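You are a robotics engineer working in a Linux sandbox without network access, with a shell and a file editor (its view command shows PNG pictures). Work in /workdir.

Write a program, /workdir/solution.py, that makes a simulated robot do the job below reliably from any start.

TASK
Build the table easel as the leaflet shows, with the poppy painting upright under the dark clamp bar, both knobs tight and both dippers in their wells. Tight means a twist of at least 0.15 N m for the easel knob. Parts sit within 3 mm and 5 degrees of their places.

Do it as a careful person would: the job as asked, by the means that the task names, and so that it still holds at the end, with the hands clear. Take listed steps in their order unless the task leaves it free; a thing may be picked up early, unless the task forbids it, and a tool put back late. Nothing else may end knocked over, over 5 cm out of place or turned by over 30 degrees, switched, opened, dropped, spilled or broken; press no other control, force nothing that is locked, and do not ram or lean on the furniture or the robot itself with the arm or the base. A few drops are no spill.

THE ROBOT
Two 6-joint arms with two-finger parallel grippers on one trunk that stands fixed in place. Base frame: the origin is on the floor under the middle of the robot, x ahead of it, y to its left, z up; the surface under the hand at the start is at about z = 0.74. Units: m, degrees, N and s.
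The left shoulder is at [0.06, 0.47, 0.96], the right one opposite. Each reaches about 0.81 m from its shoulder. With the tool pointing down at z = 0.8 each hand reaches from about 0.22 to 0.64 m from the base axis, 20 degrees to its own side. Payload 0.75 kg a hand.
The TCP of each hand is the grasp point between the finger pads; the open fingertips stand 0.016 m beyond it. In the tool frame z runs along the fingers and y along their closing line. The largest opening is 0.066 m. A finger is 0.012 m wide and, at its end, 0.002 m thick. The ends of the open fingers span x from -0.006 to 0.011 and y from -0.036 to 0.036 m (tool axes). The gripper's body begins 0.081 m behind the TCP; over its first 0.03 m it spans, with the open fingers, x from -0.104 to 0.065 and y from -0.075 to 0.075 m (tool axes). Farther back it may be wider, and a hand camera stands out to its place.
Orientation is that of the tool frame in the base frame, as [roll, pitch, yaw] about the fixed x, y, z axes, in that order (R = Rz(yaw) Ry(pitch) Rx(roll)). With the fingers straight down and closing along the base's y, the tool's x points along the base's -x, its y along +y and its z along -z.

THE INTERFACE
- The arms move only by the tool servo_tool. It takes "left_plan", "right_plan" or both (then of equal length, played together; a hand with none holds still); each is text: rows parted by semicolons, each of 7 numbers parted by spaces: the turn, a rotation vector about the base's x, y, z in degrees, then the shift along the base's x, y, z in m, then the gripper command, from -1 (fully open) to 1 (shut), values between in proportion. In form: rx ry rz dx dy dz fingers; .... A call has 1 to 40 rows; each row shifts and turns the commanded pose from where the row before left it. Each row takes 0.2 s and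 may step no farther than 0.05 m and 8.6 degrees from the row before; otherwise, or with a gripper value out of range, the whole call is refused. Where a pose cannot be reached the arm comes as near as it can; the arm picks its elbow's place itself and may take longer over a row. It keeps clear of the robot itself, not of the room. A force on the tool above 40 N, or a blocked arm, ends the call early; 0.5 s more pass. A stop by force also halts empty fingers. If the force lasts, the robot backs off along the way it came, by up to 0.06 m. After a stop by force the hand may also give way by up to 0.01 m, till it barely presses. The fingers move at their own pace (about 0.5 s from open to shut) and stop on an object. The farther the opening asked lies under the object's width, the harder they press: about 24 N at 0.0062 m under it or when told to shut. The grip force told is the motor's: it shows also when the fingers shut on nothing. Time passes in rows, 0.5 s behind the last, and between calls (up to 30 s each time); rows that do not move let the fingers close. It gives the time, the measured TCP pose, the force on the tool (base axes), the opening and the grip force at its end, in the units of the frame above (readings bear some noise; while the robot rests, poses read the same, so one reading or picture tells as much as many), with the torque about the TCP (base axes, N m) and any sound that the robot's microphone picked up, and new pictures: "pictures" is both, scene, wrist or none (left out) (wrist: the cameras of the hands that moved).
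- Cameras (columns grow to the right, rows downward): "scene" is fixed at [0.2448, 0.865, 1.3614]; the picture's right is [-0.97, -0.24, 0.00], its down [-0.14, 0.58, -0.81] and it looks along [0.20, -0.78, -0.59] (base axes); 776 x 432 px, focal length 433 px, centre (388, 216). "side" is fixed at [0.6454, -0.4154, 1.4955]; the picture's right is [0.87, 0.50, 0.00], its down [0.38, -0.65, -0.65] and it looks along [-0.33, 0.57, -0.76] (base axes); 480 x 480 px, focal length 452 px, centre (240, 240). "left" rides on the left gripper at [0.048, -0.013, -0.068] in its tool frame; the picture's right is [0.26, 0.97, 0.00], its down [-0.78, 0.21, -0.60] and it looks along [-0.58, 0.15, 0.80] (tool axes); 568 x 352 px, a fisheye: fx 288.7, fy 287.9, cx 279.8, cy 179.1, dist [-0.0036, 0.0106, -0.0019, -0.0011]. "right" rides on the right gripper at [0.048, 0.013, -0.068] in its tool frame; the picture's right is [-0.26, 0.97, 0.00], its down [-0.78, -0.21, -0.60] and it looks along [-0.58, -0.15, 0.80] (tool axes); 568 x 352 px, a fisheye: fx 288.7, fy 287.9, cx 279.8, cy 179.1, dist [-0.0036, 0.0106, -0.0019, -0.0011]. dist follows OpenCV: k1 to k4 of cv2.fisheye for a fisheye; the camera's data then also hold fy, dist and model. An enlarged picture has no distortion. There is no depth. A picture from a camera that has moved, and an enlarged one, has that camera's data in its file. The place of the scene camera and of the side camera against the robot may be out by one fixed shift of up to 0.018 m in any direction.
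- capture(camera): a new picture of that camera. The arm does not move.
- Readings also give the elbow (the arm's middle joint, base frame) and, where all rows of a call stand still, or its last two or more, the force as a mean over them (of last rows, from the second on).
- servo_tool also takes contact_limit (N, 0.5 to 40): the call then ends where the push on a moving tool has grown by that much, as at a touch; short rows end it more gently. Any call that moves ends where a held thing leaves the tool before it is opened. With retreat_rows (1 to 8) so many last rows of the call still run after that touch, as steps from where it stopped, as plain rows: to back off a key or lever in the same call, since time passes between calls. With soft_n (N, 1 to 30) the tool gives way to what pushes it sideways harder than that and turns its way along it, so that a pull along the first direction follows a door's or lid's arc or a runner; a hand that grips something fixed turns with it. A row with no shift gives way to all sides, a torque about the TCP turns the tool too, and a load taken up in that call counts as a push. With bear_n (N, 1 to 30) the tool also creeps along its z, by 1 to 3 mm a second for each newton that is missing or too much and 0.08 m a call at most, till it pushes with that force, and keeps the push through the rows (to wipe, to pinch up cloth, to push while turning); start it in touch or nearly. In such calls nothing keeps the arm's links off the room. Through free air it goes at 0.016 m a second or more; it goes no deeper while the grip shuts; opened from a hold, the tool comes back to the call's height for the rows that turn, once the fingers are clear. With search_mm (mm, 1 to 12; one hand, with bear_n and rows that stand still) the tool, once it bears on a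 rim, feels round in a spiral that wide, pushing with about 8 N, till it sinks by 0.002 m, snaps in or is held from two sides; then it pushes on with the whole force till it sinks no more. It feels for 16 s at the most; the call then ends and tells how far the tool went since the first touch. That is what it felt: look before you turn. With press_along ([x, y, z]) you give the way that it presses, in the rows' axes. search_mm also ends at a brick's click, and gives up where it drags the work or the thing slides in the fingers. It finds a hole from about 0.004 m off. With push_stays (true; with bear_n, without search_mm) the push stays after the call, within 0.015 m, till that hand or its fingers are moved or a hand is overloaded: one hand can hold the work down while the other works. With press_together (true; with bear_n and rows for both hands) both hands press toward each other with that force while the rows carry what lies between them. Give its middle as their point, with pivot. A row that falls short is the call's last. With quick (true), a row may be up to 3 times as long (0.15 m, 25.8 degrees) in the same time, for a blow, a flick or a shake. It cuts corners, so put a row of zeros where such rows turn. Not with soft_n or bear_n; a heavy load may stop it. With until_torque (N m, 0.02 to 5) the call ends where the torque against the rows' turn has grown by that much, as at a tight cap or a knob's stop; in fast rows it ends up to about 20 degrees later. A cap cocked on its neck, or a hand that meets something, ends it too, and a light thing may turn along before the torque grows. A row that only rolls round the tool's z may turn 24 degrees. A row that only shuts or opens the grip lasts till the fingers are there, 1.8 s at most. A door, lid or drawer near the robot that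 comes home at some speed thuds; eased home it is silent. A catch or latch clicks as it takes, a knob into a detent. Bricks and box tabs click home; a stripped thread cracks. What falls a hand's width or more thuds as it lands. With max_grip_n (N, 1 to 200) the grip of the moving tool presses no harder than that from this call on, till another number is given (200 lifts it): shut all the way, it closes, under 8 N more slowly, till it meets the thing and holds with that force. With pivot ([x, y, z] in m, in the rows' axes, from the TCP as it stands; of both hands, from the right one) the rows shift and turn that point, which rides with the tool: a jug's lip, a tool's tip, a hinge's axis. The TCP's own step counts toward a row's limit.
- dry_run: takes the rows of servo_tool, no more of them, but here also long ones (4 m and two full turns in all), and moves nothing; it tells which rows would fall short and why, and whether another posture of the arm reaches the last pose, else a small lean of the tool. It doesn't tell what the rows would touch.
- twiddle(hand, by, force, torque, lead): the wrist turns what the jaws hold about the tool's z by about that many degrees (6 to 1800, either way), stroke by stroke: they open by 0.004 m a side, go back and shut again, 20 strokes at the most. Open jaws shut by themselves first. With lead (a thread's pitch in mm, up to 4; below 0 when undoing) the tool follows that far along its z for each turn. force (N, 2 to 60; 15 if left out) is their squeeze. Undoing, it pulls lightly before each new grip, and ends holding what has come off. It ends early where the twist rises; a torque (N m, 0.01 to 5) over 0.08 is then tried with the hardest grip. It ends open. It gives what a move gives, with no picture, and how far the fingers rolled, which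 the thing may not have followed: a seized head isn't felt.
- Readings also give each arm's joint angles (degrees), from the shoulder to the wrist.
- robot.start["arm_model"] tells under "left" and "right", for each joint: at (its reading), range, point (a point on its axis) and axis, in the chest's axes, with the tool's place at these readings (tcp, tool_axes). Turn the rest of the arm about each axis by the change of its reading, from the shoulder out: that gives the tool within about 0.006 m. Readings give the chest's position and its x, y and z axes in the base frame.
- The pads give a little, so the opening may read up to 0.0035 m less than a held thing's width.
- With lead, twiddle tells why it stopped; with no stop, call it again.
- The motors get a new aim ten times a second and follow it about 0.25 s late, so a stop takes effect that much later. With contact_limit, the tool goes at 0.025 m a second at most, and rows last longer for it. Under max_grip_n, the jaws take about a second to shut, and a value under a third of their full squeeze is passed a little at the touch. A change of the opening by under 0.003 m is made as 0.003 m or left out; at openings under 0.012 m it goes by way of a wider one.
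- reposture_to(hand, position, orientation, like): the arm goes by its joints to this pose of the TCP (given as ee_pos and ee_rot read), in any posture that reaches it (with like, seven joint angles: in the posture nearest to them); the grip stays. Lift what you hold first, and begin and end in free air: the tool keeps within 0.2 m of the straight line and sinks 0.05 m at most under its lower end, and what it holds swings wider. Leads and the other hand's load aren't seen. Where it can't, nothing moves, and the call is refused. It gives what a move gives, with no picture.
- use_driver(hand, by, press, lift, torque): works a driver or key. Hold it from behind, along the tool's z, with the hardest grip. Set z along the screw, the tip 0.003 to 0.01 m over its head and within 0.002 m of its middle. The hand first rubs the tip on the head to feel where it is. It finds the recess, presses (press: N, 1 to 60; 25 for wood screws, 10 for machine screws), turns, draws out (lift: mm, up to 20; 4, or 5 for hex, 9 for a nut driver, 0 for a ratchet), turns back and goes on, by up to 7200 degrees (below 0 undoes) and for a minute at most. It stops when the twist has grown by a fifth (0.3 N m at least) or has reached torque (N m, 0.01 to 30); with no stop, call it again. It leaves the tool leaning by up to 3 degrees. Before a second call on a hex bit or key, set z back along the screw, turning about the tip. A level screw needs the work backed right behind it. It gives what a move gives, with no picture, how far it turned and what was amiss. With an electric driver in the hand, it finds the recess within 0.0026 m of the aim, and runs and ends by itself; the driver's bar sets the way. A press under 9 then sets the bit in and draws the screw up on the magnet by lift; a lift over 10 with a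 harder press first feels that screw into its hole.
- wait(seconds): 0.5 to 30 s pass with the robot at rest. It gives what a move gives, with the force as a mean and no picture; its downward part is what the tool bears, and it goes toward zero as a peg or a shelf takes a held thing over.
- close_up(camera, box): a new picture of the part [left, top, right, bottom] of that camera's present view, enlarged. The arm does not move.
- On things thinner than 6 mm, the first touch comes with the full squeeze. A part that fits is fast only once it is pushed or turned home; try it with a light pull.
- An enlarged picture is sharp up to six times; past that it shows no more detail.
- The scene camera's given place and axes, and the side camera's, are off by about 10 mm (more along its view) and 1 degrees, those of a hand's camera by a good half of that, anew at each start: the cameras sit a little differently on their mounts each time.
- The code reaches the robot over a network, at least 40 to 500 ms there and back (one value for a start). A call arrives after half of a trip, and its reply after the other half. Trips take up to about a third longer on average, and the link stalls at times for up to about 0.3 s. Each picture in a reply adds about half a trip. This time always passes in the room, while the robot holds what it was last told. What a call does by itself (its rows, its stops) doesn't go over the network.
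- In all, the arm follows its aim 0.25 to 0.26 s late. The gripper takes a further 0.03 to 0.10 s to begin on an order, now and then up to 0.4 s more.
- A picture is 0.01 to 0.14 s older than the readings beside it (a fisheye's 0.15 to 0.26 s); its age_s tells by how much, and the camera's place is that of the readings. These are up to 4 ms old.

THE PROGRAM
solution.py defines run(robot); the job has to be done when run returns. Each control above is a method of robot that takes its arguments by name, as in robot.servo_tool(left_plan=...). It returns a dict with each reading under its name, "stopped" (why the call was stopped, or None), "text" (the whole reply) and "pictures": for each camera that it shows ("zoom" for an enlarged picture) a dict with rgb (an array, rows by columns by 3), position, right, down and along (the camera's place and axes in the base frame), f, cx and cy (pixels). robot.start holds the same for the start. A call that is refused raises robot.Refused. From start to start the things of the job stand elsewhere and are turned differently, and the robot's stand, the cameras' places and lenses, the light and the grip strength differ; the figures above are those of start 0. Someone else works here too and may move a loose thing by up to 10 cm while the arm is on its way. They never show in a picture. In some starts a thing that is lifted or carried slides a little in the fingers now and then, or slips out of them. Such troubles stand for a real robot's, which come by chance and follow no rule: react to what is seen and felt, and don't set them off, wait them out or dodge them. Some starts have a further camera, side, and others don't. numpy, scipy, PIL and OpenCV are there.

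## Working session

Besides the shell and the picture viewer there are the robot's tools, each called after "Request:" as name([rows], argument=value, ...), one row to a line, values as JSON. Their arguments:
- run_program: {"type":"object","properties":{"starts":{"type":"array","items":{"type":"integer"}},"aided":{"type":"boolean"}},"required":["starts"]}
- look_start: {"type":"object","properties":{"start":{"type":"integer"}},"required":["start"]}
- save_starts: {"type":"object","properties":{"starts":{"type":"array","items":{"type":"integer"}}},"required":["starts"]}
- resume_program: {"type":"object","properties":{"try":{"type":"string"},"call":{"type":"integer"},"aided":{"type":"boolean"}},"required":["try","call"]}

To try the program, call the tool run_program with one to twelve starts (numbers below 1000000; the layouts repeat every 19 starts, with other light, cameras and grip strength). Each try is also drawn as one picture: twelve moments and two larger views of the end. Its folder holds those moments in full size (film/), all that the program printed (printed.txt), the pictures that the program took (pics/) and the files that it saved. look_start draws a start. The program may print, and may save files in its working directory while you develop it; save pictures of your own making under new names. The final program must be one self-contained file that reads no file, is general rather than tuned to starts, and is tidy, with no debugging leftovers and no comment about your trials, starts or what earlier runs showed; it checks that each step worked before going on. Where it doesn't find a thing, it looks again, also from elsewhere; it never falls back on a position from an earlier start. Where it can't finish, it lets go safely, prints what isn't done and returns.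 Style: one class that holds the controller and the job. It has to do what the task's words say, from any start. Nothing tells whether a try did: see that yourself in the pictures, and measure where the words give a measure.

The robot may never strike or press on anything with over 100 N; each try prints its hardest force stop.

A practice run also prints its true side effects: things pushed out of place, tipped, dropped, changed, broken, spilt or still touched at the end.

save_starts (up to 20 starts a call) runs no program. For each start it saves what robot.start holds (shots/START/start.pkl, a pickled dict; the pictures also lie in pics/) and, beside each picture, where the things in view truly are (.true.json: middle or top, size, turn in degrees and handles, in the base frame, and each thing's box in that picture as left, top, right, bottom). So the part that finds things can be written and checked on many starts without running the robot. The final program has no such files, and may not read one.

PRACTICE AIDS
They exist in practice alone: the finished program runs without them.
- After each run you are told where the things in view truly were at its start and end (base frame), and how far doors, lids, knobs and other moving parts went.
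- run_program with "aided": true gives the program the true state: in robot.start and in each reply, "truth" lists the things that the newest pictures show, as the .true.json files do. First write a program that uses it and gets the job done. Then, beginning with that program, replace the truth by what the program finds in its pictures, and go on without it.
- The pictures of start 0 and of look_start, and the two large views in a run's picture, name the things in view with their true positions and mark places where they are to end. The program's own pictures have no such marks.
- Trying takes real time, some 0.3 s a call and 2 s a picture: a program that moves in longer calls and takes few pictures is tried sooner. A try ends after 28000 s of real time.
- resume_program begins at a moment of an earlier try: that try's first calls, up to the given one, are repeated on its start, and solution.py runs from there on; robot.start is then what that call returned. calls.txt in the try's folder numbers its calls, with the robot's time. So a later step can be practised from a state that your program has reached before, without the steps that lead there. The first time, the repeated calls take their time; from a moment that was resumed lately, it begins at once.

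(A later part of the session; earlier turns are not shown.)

```bash
cd /workdir; cat src/50_belief.py src/55_looking.py src/57_finding.py
```

```text
    # ------------------------------------------------------------ belief

    def add(self, name, parent, T, doubt, kind=None):
        """Enters a frame, or enters it anew, with an error that is independent of all others."""
        if name in self.frames:
            slot, kind = self.frames[name].slot, kind or self.frames[name].kind
        else:
            slot = slice(len(self.covariance), len(self.covariance) + 6)
            self.covariance = np.pad(self.covariance, (0, 6))
        self.frames[name] = Record(parent=parent, T=T, slot=slot, kind=kind)
        self.covariance[slot] = self.covariance[:, slot] = 0
        self.covariance[slot, slot] = doubt

    def lineage(self, name):
        return [name] + self.lineage(self.frames[name].parent) if name else []

    def place(self, name):
        frame = self.frames[name]
        return self.place(frame.parent) @ frame.T if frame.parent else frame.T

    def relative(self, name, origin):
        return inverse(self.place(origin)) @ self.place(name)

    def joints(self, hand):
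        return self.arms[hand].read + self.arms[hand].offsets

    def sensitivity(self, name, origin):
        """How the errors of all frames move one frame, in its own axes, against another."""
        J = np.zeros((6, len(self.covariance)))
        ours, theirs = set(self.lineage(name)), set(self.lineage(origin))
        for link in ours ^ theirs:
            frame = self.frames[link]
            if link.endswith('flange'):
                hand = link.split()[0]
                moves = adjoint(self.place(frame.parent)) @ joint_twists(hand, self.joints(hand))
            else:
                moves = adjoint(self.place(link))
            J[:, frame.slot] = moves if link in ours else -moves
        return adjoint(inverse(self.place(name))) @ J

    def doubt(self, name, origin):
        J = self.sensitivity(name, origin)
        return J @ self.covariance @ J.T

    def blur(self, name, origin):
        """How far (one standard deviation) a corner of the thing may be from where it is believed to be."""
        corners = MODELS[self.frames[name].kind].solids.reshape(-1, 1, 3)
        J = np.concatenate([np.cross(np.eye(3), corners) * DEG, np.eye(3) + 0 * corners], 1)
        return np.sqrt(np.einsum('nik,ij,njk->n', J, self.doubt(name, origin), J).max())

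    def loosen(self, name, doubt):
        slot = self.frames[name].slot
        self.covariance[slot, slot] += doubt

    def attach(self, name, parent, doubt):
        """From now on the frame moves with another parent."""
        frame, J = self.frames[name], self.sensitivity(name, parent)
        frame.T, frame.parent = self.relative(name, parent), parent
        self.covariance[frame.slot] = J @ self.covariance
        self.covariance[:, frame.slot] = self.covariance @ J.T
        self.loosen(name, doubt)

    def relabel(self, name, twin):
        """Turns the frame of a thing into that of one of its twins."""
        frame, A = self.frames[name], adjoint(inverse(twin))
        frame.T = frame.T @ twin
        self.covariance[frame.slot] = A @ self.covariance[frame.slot]
        self.covariance[:, frame.slot] = self.covariance[:, frame.slot] @ A.T

    def remember(self):
        return (self.covariance.copy(), {name: frame.T for name, frame in self.frames.items()},
                {hand: arm.offsets for hand, arm in self.arms.items()})

    def restore(self, memory, correction=None):
        """Goes back to a remembered belief, with or without a correction of its errors."""
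        self.covariance, poses, offsets = memory[0].copy(), *memory[1:]
        correction = np.zeros(len(self.covariance)) if correction is None else correction
        for name, frame in self.frames.items():
            frame.T = poses[name] @ twist(correction[frame.slot])
        for hand, arm in self.arms.items():
            flange = self.frames[hand + ' flange']
            arm.offsets = offsets[hand] + correction[flange.slot]
            flange.T = links(hand, self.joints(hand))[3]

    def measure(self, name, origin, error, noise):
        """Takes in that a frame, seen from another, is off by this twist, give or take the noise."""
        J = self.sensitivity(name, origin)
        gain = self.covariance @ J.T @ np.linalg.inv(J @ self.covariance @ J.T + noise)
        self.restore(self.remember(), gain @ error)
        self.covariance -= gain @ J @ self.covariance

    def note(self, reply):
        """Takes over the readings of a reply. What was known of a hand's drift fades as it moves."""
        self.reply = reply
        for hand, arm in self.arms.items():
            before, arm.read = arm.read, read_joints(reply, hand)
            arm.opening = reply[hand + '_gripper_width'] * 1000
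            self.frames[hand + ' flange'].T = links(hand, self.joints(hand))[3]
            self.frames[hand + ' finger+'].T = shift(y=arm.opening / 2)
            self.frames[hand + ' finger-'].T = shift(y=-arm.opening / 2)
            drift, kept = self.frames[hand + ' drift'], np.exp(-np.abs(arm.read - before).max() / 40)
            drift.T = twist(untwist(drift.T) * kept)
            self.covariance[drift.slot] *= kept
            self.covariance[:, drift.slot] *= kept
            self.loosen(hand + ' drift', DRIFT * (1 - kept ** 2))
        return reply

    def things(self, on='table'):
        """The things at known places that stand on the table, or those of the easel."""
        return [name for name, frame in self.frames.items() if frame.kind and on in self.lineage(name) and name not in self.lost]

    def loads(self):
        return [arm.load for arm in self.arms.values() if arm.load]

    def named(self, kind, parents):
        return [name for name, frame in self.frames.items() if frame.kind == kind and frame.parent in parents and name not in self.lost]

    def solids(self, name):
        return carried(self.place(name), MODELS[self.frames[name].kind].solids)

    def arm_solids(self, hand, q):
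        upper, fore = (self.place(hand + ' shoulder') @ T for T in links(hand, q)[:2])
        return np.concatenate([carried(upper, MODELS['upper arm'].solids), carried(fore, MODELS['forearm'].solids)], -3)

    def all_solids(self, but=()):
        things = [self.solids(name) for name, frame in self.frames.items() if frame.kind and name not in but]
        return np.concatenate(things + [self.arm_solids(hand, self.joints(hand)) for hand in HANDS if hand not in but])

    # ------------------------------------------------------------ seeing

    def view(self, camera, picture):
        if camera not in self.tints:
            self.tints[camera] = table_tint(self.lenses[camera])
        return Record(camera=camera, frame=camera + ' camera', picture=picture, tones=colours(picture) - self.tints[camera])

    def outline_in(self, view, name, nudge=np.zeros(6)):
        body, back = MODELS[self.frames[name].kind], inverse(self.place(name) @ twist(nudge))
        blockers = np.concatenate([body.solids, carried(back, self.all_solids(but=[name]))])
        return outline(body, view.picture, back @ self.place(view.frame), blockers)

    def align(self, view, name, need=FITS):
        """Corrects the belief so that the thing's edges lie on those of the view, if enough of them can.
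        Gives the share of its edge points that fit, or None if too few are in view."""
        memory, J = self.remember(), self.sensitivity(name, view.frame)
        root = np.linalg.cholesky(J @ self.covariance @ J.T + VIEW_NOISE)
        whiten = np.linalg.inv(root).T
        gain, guess, reach, share = self.covariance @ J.T @ whiten, np.zeros(6), None, None
        for stage in range(5):
            line = self.outline_in(view, name, VIEW_NOISE @ whiten @ guess)
            if len(line.uv) < 12:
                share = share and 0.
                break
            slopes, tries = line.slopes @ root, guess[None]
            if reach is None:
                reach = max(2.5 * np.percentile(np.linalg.norm(slopes, axis=1) / line.scale, 80), 2.5)
                tries = np.r_[tries, self.random.normal(size=(int(min(4 * reach, 60)), 6))]
                need += .15 * ramp(reach, 6, 20)
            found = edges_across(view.tones, line, int(np.clip(reach * np.median(line.scale), 4, 120)))
            widths = np.geomspace(reach / (3 if stage else 5), max(reach / 10, .25), 9)
            guess, rest, fits = pull_onto_edges(slopes, line.scale, *found, guess, tries, widths)
            self.restore(memory, gain @ guess)
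            share = fits.mean()
            if reach < 2:
                break
            reach = np.clip(reach / 3.5, 1.2, 25 / 2 ** stage)
        if share and share >= need and guess @ guess < 36:
            self.covariance -= gain @ (np.eye(6) - rest) @ gain.T
            return share
        self.restore(memory)
        return share and min(share, need - .01)


    def follow_up(self, view, name, doubt, carrier=None):
        """Aligns a thing. Unless it fits well, it is also sought as if it, or its carrier, had moved by about the doubt."""
        before = self.remember()
        near, after = self.align(view, name) or 0, self.remember()
        if near < .85:
            self.restore(before)
            self.loosen(carrier or name, doubt)
            if (self.align(view, name) or 0) >= max(near + .1, .7):
                return True
            self.restore(after)
        return near >= FITS

    def edge_points(self, name, near=None, radius=np.inf):
        """Points just off the thing's edges, in the world."""
        samples = MODELS[self.frames[name].kind].samples
        points = apply(self.place(name), samples[:, :3] + .5 * (samples[:, 6:9] + samples[:, 9:12]))
        return points if near is None else points[np.linalg.norm(points - near, axis=1) < radius]

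    def shown(self, camera, points, eye=None, solids=None):
        eye = self.place(camera + ' camera') if eye is None else eye
        solids = self.all_solids() if solids is None else solids
        return in_frame(self.lenses[camera], apply(inverse(eye), points)) & ~hidden(points, eye[:3, 3], solids)

    def snap(self, camera, points=None, border=15):
        """A picture, enlarged round the points if they fill only a part of it. None if they are not in view."""
        lens, box = self.lenses[camera], None
        if points is not None:
            seen = apply(inverse(self.place(camera + ' camera')), points[self.shown(camera, points)])
            if len(seen) < 8:
                return None
            uv, size = pixels(lens, seen), np.array(lens['rgb'].shape[1::-1])
            half = np.maximum(np.ptp(uv, axis=0) / 2 + border * lens['f'] / np.linalg.norm(seen, axis=1).mean(), 30)
            middle = (uv.min(0) + uv.max(0)) / 2
            if (half / size).max() < .3:
                box = [int(side) for side in (*np.maximum(middle - half, 0), *np.minimum(middle + half, size))]
        self.note(self.robot.wait(seconds=.5))
        for hand in HANDS:
            self.check_hold(hand)
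        reply = self.robot.close_up(camera=camera, box=box) if box else self.robot.capture(camera=camera)
        return self.view(camera, reply['pictures']['zoom' if box else camera])

    def sight(self, hand, name, doubt, carrier=None, view=None):
        """Follows a thing up in a hand's view and, if that leaves it in doubt, with the fixed cameras.
        The hand that holds the painting sees it edge on, which is too little to seek it by."""
        edge_on = self.arms[hand].load == name == 'painting'
        seen = self.follow_up(view or self.snap(hand), name, doubt * (not edge_on), carrier)
        for camera in self.fixed_cameras:
            if edge_on or not seen or self.blur(name, hand) > 8:
                view = self.snap(camera, self.edge_points(name), 40)
                seen |= bool(view) and self.follow_up(view, name, doubt, carrier)
        return seen

    def find_lookout(self, hand, groups, across=None, avoid=None, distance=(200, 330), pitch=(100, 175), eagerness=1.):
        """A posture from which the hand's camera sees each group of points, at right angles to across if given."""
        points, count = np.concatenate(groups), 3000
        aims = turn(Z, self.random.uniform(0, 360, count)) @ turn(Y, self.random.uniform(*pitch, count))
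        eyes = (shift(*(points.min(0) + points.max(0)) / 2) @ aims @ shift(z=-self.random.uniform(*distance, count))
                @ turn(Z, self.random.uniform(0, 360, count)) @ turn(X, self.random.uniform(-18, 5, count)))
        q, margin = self.postures(hand, eyes @ self.relative(hand, hand + ' camera'))
        cost = eagerness * np.abs(q - self.joints(hand)) @ [2, 2, 2, 1, 1, .5] / 600 + self.random.uniform(0, .1, count)
        if across is not None:
            cost += (eyes[:, :3, 2] @ across) ** 2
        best = [i for i in np.argsort(cost) if margin[i] > 10][:120]
        best = np.array(best, int)[self.room(hand, q[best], avoid=avoid) > 22][:40]
        others, own = self.all_solids(but=self.own_frames(hand)), self.hand_solids(hand)
        for i in best:
            solids = np.concatenate([others, carried(eyes[i] @ self.relative(hand, hand + ' camera'), own)])
            cost[i] -= sum(np.sqrt(self.shown(hand, group[::1 + len(group) // 40], eyes[i], solids).mean())
                           for group in groups) * 3 / len(groups)
        return q[best[np.argsort(cost[best])]]

    def go_look(self, hand, groups, **wishes):
        return any(self.travel(hand, q) for q in self.find_lookout(hand, groups, **wishes)[:3])

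    # ------------------------------------------------------------ finding

    def retain(self, view, views):
        """Adds a view to those that are searched. A hand's view gets a frame that stays when the arm moves on."""
        if view.camera in HANDS:
            view.frame = f'view {len(views)}'
            self.add(view.frame, view.camera + ' camera', np.eye(4), np.zeros((6, 6)))
            self.attach(view.frame, 'table', np.zeros((6, 6)))
        view.distances, view.level = edge_distances(view.tones), np.percentile(view.tones[::3, ::3, 0], 90)
        view.arms = covered(view.picture, self.place(view.frame), self.all_solids(but=[*self.things(), *self.loads(), *self.lost]))
        views.append(view)

    def set_aside(self, views, name):
        """Marks in the views what the arms and the other things account for."""
        others = [self.solids(other)[other in BOARDS:] for other in self.things() + self.loads() if name not in self.lineage(other)]
        for view in views:
            view.eye = self.place(view.frame)
            view.taken = view.arms | covered(view.picture, view.eye, [solid for solids in others for solid in solids])

    @staticmethod
    def score(views, kind, poses, tolerance=1.2, count=150):
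        """How well the thing, at each of these poses, explains the views."""
        sums, middles = np.zeros((6 if tolerance else 2, len(poses))), apply(poses, MODELS[kind].middle[None])[:, 0]
        for view in views:
            chosen = np.flatnonzero(in_frame(view.picture, apply(inverse(view.eye), middles), -30))
            if len(chosen):
                sums[:, chosen] += agreement(view, kind, poses[chosen], tolerance, count)
        return merged(sums)

    def dropper(self, kind):
        """A function that lowers or raises poses of a thing till it lies on the table, a board or a rack."""
        heights = np.full((FIELD[1] - FIELD[0]) // CELL, self.place('table')[2, 3] + 2 * (kind not in SEATS), np.float32)
        for board in BOARDS if kind in SEATS else ():
            for solid in self.solids(board)[:1 if kind == 'painting' else None] if board in self.frames else ():
                cv2.fillConvexPoly(heights, np.int32((solid[4:, 1::-1] - FIELD[0, ::-1]) / CELL), solid[4:, 2].mean())
        feet = MODELS[kind].samples[:, :3]
        feet = feet[np.any([rest[2, :3] @ feet.T < (rest[2, :3] @ feet.T).min() + 8 for rest in LOOKS[kind].rests], 0)]

        def drop(poses):
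            points = apply(np.float32(poses), np.float32(feet))
            cells = np.clip((points[..., :2] - FIELD[0]) / CELL, 0, np.subtract(heights.shape, 1)).astype(int)
            return shift(z=(heights[cells[..., 0], cells[..., 1]] - points[..., 2]).max(1) + 1.7 * (kind == 'knob') * poses[:, 2, 2]) @ poses
        return drop

    def climb(self, views, kind, poses, stages, drop=None):
        """Improves the poses by random steps, keeping fewer at each stage. With drop they stay as they rest."""
        body = MODELS[kind]
        for keep, step in stages:
            brood = 1000 // keep
            tries = np.repeat(poses[:keep], brood, 0)
            change = self.random.normal(size=(len(tries), 6)) * self.random.uniform(0, 1.6 * step, (len(tries), 1))
            change[:, :3] *= 50 / np.maximum(np.abs(tries[:, :3, :3]) @ body.radii, 25)
            change *= [0, 0, 1, 1, 1, 0] if drop else [1, 1, 1, 1, 1, .6]
            change[::brood] = 0
            middles = apply(tries, body.middle[None])[:, 0]
            tries = shift(*(middles + change[:, 3:]).T) @ turned(change[:, :3]) @ shift(*-middles.T) @ tries
            tries = drop(tries) if drop else tries
            scores = self.score(views, kind, tries, max(.7 * step, 1.2), 40 if step > 3 else 90).reshape(-1, brood)
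            poses = tries.reshape(-1, brood, 4, 4)[np.arange(len(scores)), scores.argmax(1)][np.argsort(-scores.max(1))]
        return poses

    def guesses(self, kind, count=40000):
        """Random poses in which a thing may stand; the painting stands only in its holder."""
        rests = LOOKS[kind].rests[self.random.integers(len(LOOKS[kind].rests), size=count)] @ shift(*-MODELS[kind].middle)
        x, y, yaw = self.random.uniform([*FIELD[0], 0], [*FIELD[1], 360], (count, 3)).T
        if kind == 'painting':
            return (self.place('right board') @ shift(y / 10, HOLDER_Y) @ turn(Z, yaw // 180 * 180) @ rests)[:600]
        if kind in BOARDS:
            y, yaw = np.abs(y) * BOARDS[kind], yaw / 6 - 120
        return shift(x, y) @ turn(Z, yaw) @ rests

    def seek(self, views, name, kind):
        """The pose of a thing that explains the views best, its score and whether it lies askew."""
        self.set_aside(views, name)
        drop, middle = self.dropper(kind), MODELS[kind].middle
        poses = drop(self.guesses(kind))
        for keep, tolerance, count in ((3000, 0, 12), (100, 8, 40)):
            poses = poses[np.argsort(-self.score(views, kind, poses, tolerance, count))[:keep]]
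        poses = self.climb(views, kind, poses, [(100, 9), (40, 5), (16, 3)], drop)[:6]
        if kind not in BOARDS:
            middles = apply(poses, middle[None])[:, 0].T
            poses = np.r_[poses, shift(*middles) @ turn(Z, 180) @ shift(*-middles) @ poses]
        poses = self.climb(views, kind, poses, [(12, 2.5), (12, 1.5), (4, 1)], drop)
        askew = self.climb(views, kind, poses, [(4, 4), (4, 3), (4, 2), (2, 1)])[0] if kind in SEATS else poses[0]
        resting, free = self.score(views, kind, np.array([poses[0], askew]))
        tilt, rise = np.linalg.norm(askew[2, :3] - poses[0, 2, :3]) / DEG, (apply(askew, middle) - apply(poses[0], middle))[2]
        if free > resting + .05 and (tilt > 6 * 25 / MODELS[kind].radii[:2].clip(25, 60).max() or abs(rise) > 4):
            return Record(T=askew, score=free, askew=True)
        return Record(T=poses[0], score=resting, askew=False)

    def enter(self, name, kind, found):
        """Takes a thing that was found into the belief. It shares the error of the things that were seen with it."""
        A = adjoint(pose(found.T[:3, :3].T, MODELS[kind].middle))
        doubt = spread([3, 3, 2], [3, 3, 2.5]) if found.askew else spread([.3, .3, 2], [3, 3, .4])
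        anchor = next((other for other in ('base', *BOARDS) if other != name and other in self.things()), 'table')
        self.add(name, anchor, inverse(self.place(anchor)) @ found.T, A @ doubt @ A.T, kind)
        self.attach(name, 'table', spread([0, 0, 2], [30, 30, 0]) * (anchor == 'table'))
        self.lost.discard(name)

    def relocate(self, views, name):
        """Seeks a thing afresh and takes over what is found, unless its old place does as well. Tells whether it moved."""
        kind = name.rstrip(' 12')
        found = self.seek(views, name, kind)
        if name in self.things():
            kept = self.climb(views, kind, self.place(name)[None], [(1, 1.2)])
            if found.score < max(self.score(views, kind, kept)[0] + .03, .35):
                return False
        self.enter(name, kind, found)
        if max([0] + [self.align(view, name) or 0 for view in views]) < FITS and found.score < .45 and name in SOUGHT[2:]:
            self.lost.add(name)
        return True

    def register(self, view, names):
        """Finds out how the camera stands to the things as a whole, then aligns each. Gives those that fit."""
        frame, before = view.frame, self.remember()
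        view.eye, view.taken = self.place(frame), view.arms
        counts = {name: len(self.outline_in(view, name).uv) for name in names}
        names = sorted((name for name in names if counts[name] > 11), key=lambda name: -counts[name])
        if not names:
            return []
        anchor, root = self.place(names[0]), np.linalg.cholesky(self.doubt(names[0], frame) + VIEW_NOISE)
        size, tries = np.linalg.norm(root[3:]), np.zeros((1, 6))
        if size > 5:
            for share in np.geomspace(1.2, .1, 6):
                tries = np.repeat(tries, 600 // len(tries), 0)
                tries += share * self.random.normal(size=tries.shape) * self.random.random((len(tries), 1)) ** .5
                errors = tries @ root.T
                moves = anchor @ shift(*errors[:, 3:].T) @ turned(errors[:, :3]) @ inverse(anchor)
                sums = sum(agreement(view, self.frames[name].kind, moves @ self.place(name), max(share * size / 3, 1.5), 40)
                           for name in names[:7])
                tries = tries[np.argsort(-merged(sums) * (1 - (tries ** 2).sum(1) / 300))[:20]]
            self.measure(names[0], frame, root @ tries[0], spread(.7, 2.5))
        fitting = [name for name in names if (self.align(view, name) or 0) >= FITS]
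        if 2 * sum(counts[name] for name in fitting) < sum(counts[name] for name in names):
            self.restore(before)
            return []
        return fitting
```

```bash
cd /workdir; cat src/90_job.py src/40_head.py src/35_parts.py src/67_survey.py
```

```text
    # ------------------------------------------------------------ the steps

    def tidy(self, name):
        """Stands a small part that lies askew, or where the easel is to be built, upright on a board."""
        part = PARTS[self.frames[name].kind]
        room = self.room_for('left', self.runs(part.poses), part.widths + GAP, FLOOR)
        puts = dict.fromkeys(HANDS, self.merit(1, room) - part.costs)
        require(name not in self.lost, f'the {name} was not found')
        for _ in range(3):
            if self.frames[name].parent == 'table':
                T = inverse(self.bench()) @ self.place(name)
                stray = T[2, 2] < .97 or T[2, 3] < BOARD_TOP / 2 and abs(T[0, 3]) < 150
                plan = stray and self.plan_detour(self.ways_to_take([name], puts)[1], self.plan_relay, 0, puts)
                if not plan:
                    return
                self.pick_up(plan)
            hand = self.frames[name].parent
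            relay = self.plan_relay(hand, name, self.relative(hand, name), self.arms[hand].width, puts)
            require(relay, f'there is no place to stand the {name}')
            self.set_down(hand, relay.place)

    def sites(self):
        """Poses for the base between the boards, as near to the robot as the table allows."""
        front = np.concatenate([self.solids(board) for board in BOARDS])[..., 0].min()
        ahead, aside, yaw = grid([-28, -5, 20, 45, 70], np.arange(-48, 49, 12), np.arange(0, 360, 15))
        sites = shift(0, self.bench()[1, 3] + aside, self.place('table')[2, 3]) @ turn(Z, yaw)
        sites = shift(front + ahead - carried(sites, MODELS['base'].solids)[..., 0].min((1, 2))) @ sites
        return sites[self.vacant(sites)]

    def vacant(self, sites):
        return clearance(carried(sites @ shift(z=12), MODELS['base'].solids), self.scenery(['base'])) > 9

    def order(self):
        """The seats in the leaflet's order. Of a pair, the one farther from the hand that is likely to come is first."""
        for kind, seats in SEATS.items():
            away = (self.place('base') @ seats)[:, :3, 3] - SHOULDER['right' if kind == 'dipper' else 'left'][:3, 3]
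            yield from ((kind, seats[index]) for index in np.argsort(-np.linalg.norm(away, axis=1)))

    def rehearse(self, site, to_beat):
        """Plans the whole build with the base at a site, on a copy of the belief and with room to spare, and gives its merit."""
        real, total = (self.frames, self.covariance, self.keep_out), 0.
        self.frames, self.covariance = {name: Record(**vars(frame)) for name, frame in real[0].items()}, real[1].copy()
        self.keep_out = np.r_[self.keep_out, FURNITURE[:1] + [6, 0, 16]]
        self.add('base', 'table', inverse(self.place('table')) @ site, NUDGED)
        for kind, seat in self.order():
            names = self.named(kind, ['table'])
            plan = self.plan_fetch(names, site @ seat)
            name, total = (plan.name, total + plan.merit - 3) if plan else (names[0], total - 20)
            self.seat_part(name, seat)
            if kind == 'knob':
                strokes = self.plan_strokes(name, site @ seat)
                total += min(strokes.merit + .5, 0) if strokes else -20
            if total < to_beat:
                break
        self.frames, self.covariance, self.keep_out = real
        return total

    def plan_carrying(self, site, start=None):
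        """How the base is best taken up to be stood at a site, or None."""
        part, fixed = PARTS['base'], self.scenery(['base'])
        merits = np.array([self.rate_taking(hand, 'base', place=start)[0, 0] - part.costs
                           + self.rate(hand, self.runs(site @ part.poses, LIFT * Z), part.widths + GAP, fixed) for hand in HANDS])
        k, g = np.unravel_index(np.argmax(merits), merits.shape)
        if merits[k, g] > -np.inf and self.vacant(site[None])[0]:
            return Record(name='base', hand=HANDS[k], skew=0, grip=part.poses[g], width=part.widths[g], merit=merits[k, g])

    def choose_site(self):
        """Where the arms can work on the easel best. More sites are tried while none allows every step."""
        sites, tried = self.sites(), []
        best, chosen = self.rehearse(self.place('base'), -60) + 1, self.place('base')
        for spacing, site in product((20, 5), sites[np.argsort(-self.rate_sites(sites))]):
            wanted = 14 if best > -18 else 600 / spacing
            if len(tried) < wanted and all(np.linalg.norm(step_between(site, other)) > spacing for other in tried):
                carrying = self.plan_carrying(site)
                if carrying:
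                    tried.append(site)
                    merit = self.rehearse(site, best) + (carrying.merit - 3) / 3
                    best, chosen = (merit, site) if merit > best else (best, chosen)
        return chosen

    def next_stop(self):
        """The site or, where the arm would have to stretch, a place on the way from which the grip can be changed."""
        best, chosen = self.plan_carrying(self.site).merit + .4, self.site
        for stop in self.random.permutation(self.sites())[:80 * (best < 2.4)]:
            legs = self.plan_carrying(stop), self.plan_carrying(self.site, stop)
            merit = min(leg.merit if leg else 0 for leg in legs)
            best, chosen = (merit, stop) if merit > best else (best, chosen)
        return chosen

    def place_base(self):
        """Stands the base at the best site."""
        def arrived():
            return np.all(np.abs(untwist(inverse(self.site) @ self.place('base'))) < [4, 4, 5, 15, 15, 8])

        require(not self.lost, f'not found: {", ".join(self.lost)}')
        if not self.named('base', HANDS):
            if self.site is None or not arrived() and not self.plan_carrying(self.site):
                self.site = self.choose_site()
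            if arrived():
                return
            self.stop = self.next_stop()
            self.pick_up(self.plan_carrying(self.stop))
        self.set_down(self.frames['base'].parent, self.stop)
        if self.stop is not self.site:
            self.place_base()
        require(arrived(), 'the base does not stand at its site')

    def fit(self, kind, seat):
        """Puts a part into one of its seats, going on from wherever an earlier attempt has left it."""
        name = next((name for name in self.named(kind, ['base', 'mast']) if np.linalg.norm(self.error_at(name, seat)[3:5]) < 30), None)
        if name is None:
            hand, name = self.bring(kind, seat)
            self.insert(hand, name, seat)
        if kind == 'knob':
            self.tighten(name, seat)
        if not self.check_seated(name, seat):
            if kind != 'knob':
                self.refit(name, seat)
            require(False, f'the {name} did not sit right')

    def clear(self, hand):
        """Lays down whatever the hand still holds, as flat as the grip allows, and parks the hand."""
        arm = self.arms[hand]
        if arm.load:
            lying = turn(X, 90) if arm.load == 'painting' else LOOKS[self.frames[arm.load].kind].rests[0]
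            for slant in (0, 15, 30, 45, 60):
                tilts = turn(X, slant) @ turn(Z, AROUND) @ lying
                places, eases = self.plan_standing(hand, arm.load, self.relative(hand, arm.load), arm.width, tilts, 2000)
                if len(places):
                    break
            require(len(places), f'there is no free place for the {arm.load}')
            self.set_down(hand, places[np.argmax(eases)])
        require(self.park(hand), f'the {hand} arm found no clear way back')

    def persist(self, step, *arguments, attempts=8):
        """Tries a step till it works, and looks the table over after each setback."""
        for attempt in range(attempts):
            try:
                if attempt and step not in (self.survey, self.clear):
                    self.review()
                step(*arguments)
                return True
            except (RuntimeError, ValueError, LookupError, self.robot.Refused) as setback:
                print('Setback:', setback)
        return False

    def steps(self):
        yield 'finding the parts', self.survey, ()
        for name in SOUGHT[-4:]:
            yield f'clearing the {name} away', self.tidy, (name,)
        yield 'standing the base', self.place_base, ()
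        for kind, seat in list(self.order()):
            yield f'fitting the {kind}', self.fit, (kind, seat)

    def build(self):
        undone = next((what for what, step, arguments in self.steps() if not self.persist(step, *arguments)), None)
        for hand in HANDS:
            self.persist(self.clear, hand, attempts=3)
        print(f'Not done: {undone}, and the steps after it.' if undone else 'The easel is built.')


def run(robot):
    EaselBuilder(robot).build()
# ---------------------------------------------------------------- the job

VIEW_NOISE = spread(.05, .1)
DRIFT = spread(.12, .4)
FITS = .6
MAST_PLAY = spread([.6, .4, .4], .2, MAST[:3, 3])
GRIP_POINT = (3, 0, 8)
SLIDE = spread([.7, 4, .7], [4, .2, 4], GRIP_POINT)
NUDGED, SHOVED = spread([0, 0, .8], [2, 2, 0]), spread([0, 0, 4], [10, 10, 0])
BACK_OFF, LIFT, HOVER, GAP = 50., 45., 18., 10.
TOLERANCE = np.array([5, 5, 5, 3, 3, 3])
HANDOVER_COST, RELAY_COST = 1.3, 2.5
THREAD_RISE, THREAD_TURN, FIRST_STROKE, TIGHT = 6., 2160., 60., .2
THREAD_START = shift(z=THREAD_RISE - 2)
FURNITURE = np.concatenate([bulk(-300, 172, -900, 900, 0, 858).solids, bulk(170, 1100, -1200, 900, 0, TABLE_HEIGHT).solids])
FLOOR = np.array(bulk(-400, 400, -400, 400, -20, 0).solids)
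LOW_AIR = np.array(bulk(170, 1100, -900, 900, 0, TABLE_HEIGHT + 180).solids)
SOUGHT = (*BOARDS, 'painting', 'ledge', 'clamp bar', 'post 1', 'post 2', 'head rail', 'dipper 1', 'dipper 2', 'knob 1', 'knob 2')


def require(condition, complaint):
    if not condition:
        raise RuntimeError(complaint)


class EaselBuilder:
    """Holds what is believed about the scene, the control of the arms and the steps of the job."""

    def __init__(self, robot):
        self.robot = robot
        self.random = np.random.default_rng(0)
        self.frames, self.covariance = {}, np.zeros((0, 0))
        self.lost, self.turned, self.tried = set(), {}, defaultdict(list)
        self.arms, self.lenses, self.tints = {}, dict(robot.start['pictures']), {}
        self.keep_out, self.areas, self.site, self.stop = FURNITURE, None, None, None
        self.add('table', None, shift(z=TABLE_HEIGHT), spread([.1, .1, 0], [0, 0, 2]))
        for hand in HANDS:
            start = read_pose(robot.start, hand)
            read = read_joints(robot.start, hand)
            self.arms[hand] = Record(offsets=np.zeros(6), read=read, aim=read + dead_band(hand, read)[0], load=None,
                                     made_good=np.zeros(6), marks=None, skewed=None, width=0., opening=FULL_OPENING, asked=FULL_OPENING)
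            self.add(hand + ' shoulder', None, SHOULDER[hand], spread(.4, 5))
            self.add(hand + ' flange', hand + ' shoulder', np.eye(4), spread(1.2, 2.5))
            self.add(hand + ' drift', hand + ' flange', np.eye(4), DRIFT)
            self.add(hand, hand + ' drift', np.eye(4), spread(.3, 1), hand + ' palm')
            self.add(hand + ' camera', hand, inverse(start) @ camera_pose(self.lenses[hand]), spread(.5, 4))
            for finger_name in ('finger+', 'finger-'):
                self.add(f'{hand} {finger_name}', hand, np.eye(4), spread(0, [0, .2, 0]), finger_name)
        self.fixed_cameras = [name for name in self.lenses if name not in HANDS]
        for name in self.fixed_cameras:
            self.add(name + ' camera', None, camera_pose(self.lenses[name]), spread(.8, [12, 12, 18]))
        self.note(robot.start)

# ---------------------------------------------------------------- how each part is held and where it goes

def pinches(width, cost, x=0., y=0., z=0., facing=(0, 180), tilt=0., depth=12., skew=0):
    """Tool poses in a part's frame, for all combinations of the values. The fingertips reach depth past the
    point and close along the y axis, turned by facing about z; the tool leans by tilt about the closing line.
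    Skew is the greatest angle by which the fingers may be out of square with the part as they take it up."""
    x, y, z, facing, tilt, depth = grid(*map(np.atleast_1d, (x, y, z, facing, tilt, depth)))
    poses = shift(x, y, z) @ turn(Z, facing) @ turn(Y, tilt) @ turn(X, 180) @ shift(-3, 0, depth - 16)
    return Record(poses=poses, widths=width + 0. * x, skews=skew + 0 * x, costs=cost(Record(x=x, z=z, tilt=abs(tilt))) + 0 * x)


def part(*grips, twins=(0,), entry=0., engaged=25., presses=(3, 6, 9)):
    """Twins are the turns about z that leave a part the same. Entry is the height over its seat at which it starts to
    go in; from engaged on it may be let go. Presses are the depths aimed for below the seat to get it home."""
    return Record(**{key: np.concatenate([getattr(g, key) for g in grips]) for key in ('poses', 'widths', 'skews', 'costs')},
                  twins=turn(Z, twins), entry=entry, engaged=engaged, presses=presses)


def skewed(degrees):
    return shift(z=10) @ turn(X, degrees) @ shift(z=-10)


def tails(tools):
    """A point behind each tool pose, by which grips are told apart."""
    return tools[..., :3, 3] - 100 * tools[..., :3, 2]


AROUND = np.arange(24) * 15
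LEANS = np.arange(-60, 61, 10)
SKEWS = (0, -10, 10, -16, 16, -22, 22)
STUD_START = POST_LENGTH - SOCKET_DEPTH
STUD_END = STUD_TIP - SOCKET_DEPTH
CLAMP_LEVEL = LEDGE_THICKNESS + PAINTING_HEIGHT

PARTS = {
    'base': part(pinches(32, lambda g: g.tilt / 100, x=[-POST_X, POST_X], y=-24, z=14, facing=[90, 270], tilt=LEANS, depth=8),
                 pinches(60.8, lambda g: g.tilt / 100, y=-74.6, z=14, tilt=LEANS, depth=8)),
    'post': part(pinches(16, lambda g: abs(g.z - 125) / 100, z=[100, 125, 150, 175], facing=0,
                         tilt=[sign * t for sign in (1, -1) for t in range(40, 121, 10)], depth=10),
                 twins=(0, 90, 180, 270), entry=SOCKET_DEPTH),
    'ledge': part(pinches(46.2, lambda g: abs(g.x) / 200, x=[-102, -92, -50, -25, 0, 25, 50, 92, 102], y=-6.9, z=8, tilt=LEANS, depth=8),
                  entry=STUD_END),
    'painting': part(pinches(4, lambda g: abs(g.x) / 150, x=[-45, -30, 30, 45], z=140, tilt=LEANS, depth=10),
                     pinches(4, lambda g: abs(g.x) / 150, x=[-15, 0, 15], z=140, tilt=LEANS, depth=10, skew=10),
                     pinches(4, lambda g: abs(g.x) / 75 + .3, x=[-20, 0, 20], z=147, tilt=LEANS, depth=6, skew=22),
                     *(pinches(4, lambda g: .4, x=96 * side, z=[65, 90, 115], facing=facing, depth=7,
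                               tilt=np.arange(30, 111, 10) * side * (1 if facing == 0 else -1))
                       for side, facing in product((1, -1), (0, 180))),
                     entry=10, engaged=5, presses=(2,)),
    'clamp bar': part(pinches(40.2, lambda g: abs(g.x) / 200 + (g.z - 11) / 20, x=np.arange(-84, 85, 21), y=-3.9, z=[11, 17],
                              tilt=LEANS, depth=8, skew=22), entry=STUD_END - CLAMP_LEVEL),
    'head rail': part(pinches(24, lambda g: abs(g.x) / 200, x=np.arange(-80, 81, 20), z=8, facing=0, tilt=LEANS, depth=6),
                      twins=(0, 180), entry=STUD_END - STUD_START, engaged=14),
    'knob': part(pinches(27.6, lambda g: g.tilt / 80, z=15, facing=0, tilt=LEANS[2:-2], depth=11.5),
                 pinches(27.6, lambda g: .8, z=12, facing=0, tilt=[-90, -70, -50, -45, -40, 40, 45, 50, 70, 90], depth=6.5),
                 twins=AROUND, entry=STUD_END - STUD_START - HEAD_THICKNESS),
    'dipper': part(pinches(40, lambda g: g.tilt / 100, z=30, facing=0, tilt=LEANS, depth=9), twins=AROUND, entry=12, engaged=3.7, presses=(3, 6)),
}
SEATS = {
    'post': MAST @ shift([POST_X, -POST_X], 0, -SOCKET_DEPTH),
    'ledge': MAST[None],
    'painting': MAST @ shift(0, [-11], LEDGE_THICKNESS),
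    'clamp bar': MAST @ shift(z=[CLAMP_LEVEL]),
    'head rail': MAST @ shift(z=[STUD_START]),
    'knob': MAST @ shift([POST_X, -POST_X], 0, STUD_START + HEAD_THICKNESS),
    'dipper': WELLS,
}
HOSTS = {kind: 'base' if kind in ('post', 'dipper') else 'mast' for kind in SEATS}


    # ------------------------------------------------------------ surveying

    def free_hands(self):
        return [hand for hand in HANDS if not self.arms[hand].load]

    def stand_aside(self, hand):
        """Parks an empty hand, wide open, where its arm hides least of the table from the fixed cameras."""
        points = np.transpose(grid(np.arange(280, 700, 40), np.arange(-450, 560, 40), [TABLE_HEIGHT + 20]))
        eyes = [self.place(camera + ' camera') for camera in self.fixed_cameras]
        mounts = np.concatenate([carried(eye, np.array(bulk(-40, 40, -40, 40, -60, 20).solids)) for eye in eyes])

        def hiding(q):
            solids = self.swept(hand, self.tool_at(hand, q[None]))
            return (sum(hidden(points, eye[:3, 3], solids).mean() for eye in eyes) + (clearance(solids[None], mounts)[0] < 20)
                    + np.abs(q - PARKED).sum() / 3000)

        postures = [np.r_[swing, fold, PARKED[3:]] for swing, fold in product((5, -25, -55), (PARKED[1:3], [-55, 115]))]
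        if any(self.park(hand, q) for q in sorted(postures, key=hiding)[:3]):
            self.set_fingers(hand, FULL_OPENING)

    def find_base(self):
        """Finds the base in one view, of a fixed camera or else of a hand. Gives the middles of the areas round it."""
        middle = np.transpose(grid([380, 480, 580], [-100, 50, 200], [TABLE_HEIGHT]))
        for cameras in (self.fixed_cameras, HANDS[:1], HANDS[1:], HANDS[:1]):
            views = []
            for camera in cameras:
                if camera not in HANDS or self.go_look(camera, [middle], distance=(330, 420), pitch=(135, 178), eagerness=0):
                    self.retain(self.snap(camera), views)
            finds = sorted(((self.seek([view], 'base', 'base'), view) for view in views), key=lambda find: -find[0].score)
            for found, view in finds:
                self.enter('base', 'base', found)
                if found.score > .48 and self.register(view, ['base']):
                    return self.place('base')[:3, 3] + [[-20, aside, 0] for aside in (270, 0, -270)]
                self.lost.add('base')
        require(False, 'the base was not found')

    def overlook(self):
        """The fixed cameras' views of each area, and the things that show in them but fit in none."""
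        views, shown, fitting = [], set(), set()
        area = np.transpose(grid([-200, -70, 70, 200], [-170, 0, 170], [0, 60]))
        for camera, middle in product(self.fixed_cameras, self.areas):
            view = self.snap(camera, middle + area)
            if view and not any(all(view.picture[key] == other.picture[key] for key in ('f', 'cx', 'cy')) for other in views):
                self.retain(view, views)
                fitting.update(self.register(view, self.things()))
                shown.update(name for name in self.things() if len(self.outline_in(view, name).uv) > 20)
        return views, shown - fitting

    def look_over(self, hand, views, names):
        """Adds two views of a hand's side of the table and of the named things there. Gives the things that fit in them."""
        near = [name for name in names if name in SOUGHT[2:] and (self.place(name)[1, 3] > self.areas[1, 1]) == (hand == 'left')]
        groups = [self.edge_points(hand + ' board'), self.edge_points('base')]
        groups += [np.concatenate([self.edge_points(name) for name in near])] * 2 if near else []
        sighted = set()
        for eagerness in (.5, -.3):
            if self.go_look(hand, groups, avoid=LOW_AIR, distance=(260, 380), pitch=(130, 178), eagerness=eagerness):
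                self.retain(self.snap(hand), views)
                fitting = self.register(views[-1], self.things())
                if not fitting and self.register(views[-1], [name for name in self.things() if name not in names]):
                    fitting = [name for name in self.things() if (self.align(views[-1], name) or 0) >= FITS]
                sighted.update(fitting)
                if not fitting:
                    views.pop()
        self.park(hand)
        return sighted

    def search(self, views, names):
        """Seeks things in the views, and adds views of the hands till each is also made out from close by."""
        sighted = set()
        for attempt in range(5):
            sighted -= {name for name in names if self.relocate(views, name)}
            names = [name for name in names if name not in sighted]
            for hand in self.free_hands() if names and attempt < 4 else ():
                sighted |= self.look_over(hand, views, names)
        self.lost.update(name for name in names if name in SOUGHT[2:])

    def bench(self):
        """The frame on the table between the boards: x along their row, y toward the back."""
        left, right = (self.place(board)[:3, 3] for board in BOARDS)
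        return shift(*(left + right) / 2) @ turn(Z, heading(right - left))

    def calibrate(self, hand):
        """Measures where a hand's camera sits, by the fingers: first by their dark shape, then by their edges."""
        fingers, camera, fits = [hand + ' finger+', hand + ' finger-'], self.frames[hand + ' camera'], []
        for opening in (FULL_OPENING, 40, 20):
            self.set_fingers(hand, opening)
            view = self.snap(hand)
            for reach in () if fits else (8, 8, 5, 3, 1.5):
                moves = self.random.normal(size=(2000, 3)) * self.random.uniform(0, 1.5 * reach, (2000, 1))
                darkness = sum(contrast(view.tones, self.outline_in(view, name), moves, reach / 4) for name in fingers)
                self.add(view.frame, hand, shift(*-moves[np.argmax(darkness)]) @ camera.T, spread(.5, 2))
                camera = self.frames[view.frame]
            fits += [self.align(view, name) or 0 for name in fingers]
        return np.median(fits) >= FITS

    def survey(self):
        """Measures the grippers in their own cameras and finds all things. The arms then keep out of the space
        behind and beside the boards, where the leaflet and other people's things are."""
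        self.keep_out = np.r_[FURNITURE, LOW_AIR]
        for hand in HANDS:
            calibrated = self.calibrate(hand)
            self.stand_aside(hand)
            require(calibrated, f'the {hand} camera could not make out its fingers')
        self.areas = self.find_base()
        self.add('mast', 'base', np.eye(4), MAST_PLAY)
        self.search(self.overlook()[0], SOUGHT)
        behind = carried(self.bench() @ shift(0, 180) @ turn(X, -25), np.array(bulk(-600, 600, 0, 50, 0, 290).solids))
        beside = [carried(self.place(board) @ shift(-275 * side), np.array(bulk(-130, 130, 0, 290, 0, 63).solids))
                  for board, side in BOARDS.items()]
        self.keep_out = np.concatenate([FURNITURE, behind, *beside])

    def review(self):
        """Seeks anew whatever is lost or no longer shows where it was."""
        for hand in self.free_hands():
            self.stand_aside(hand)
        for name in self.loads():
            self.seek_load(self.frames[name].parent)
        self.nudge_easel()
        views, missing = self.overlook()
        seats = {name: self.frames[name].T for name in self.lost if self.frames[name].parent != 'table'}
        self.search(views, [name for name in ('base', *SOUGHT)
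                            if name in self.lost or name in missing and self.frames[name].parent == 'table'])
        for name in self.lost & set(seats):
            self.seat_part(name, seats[name])
```

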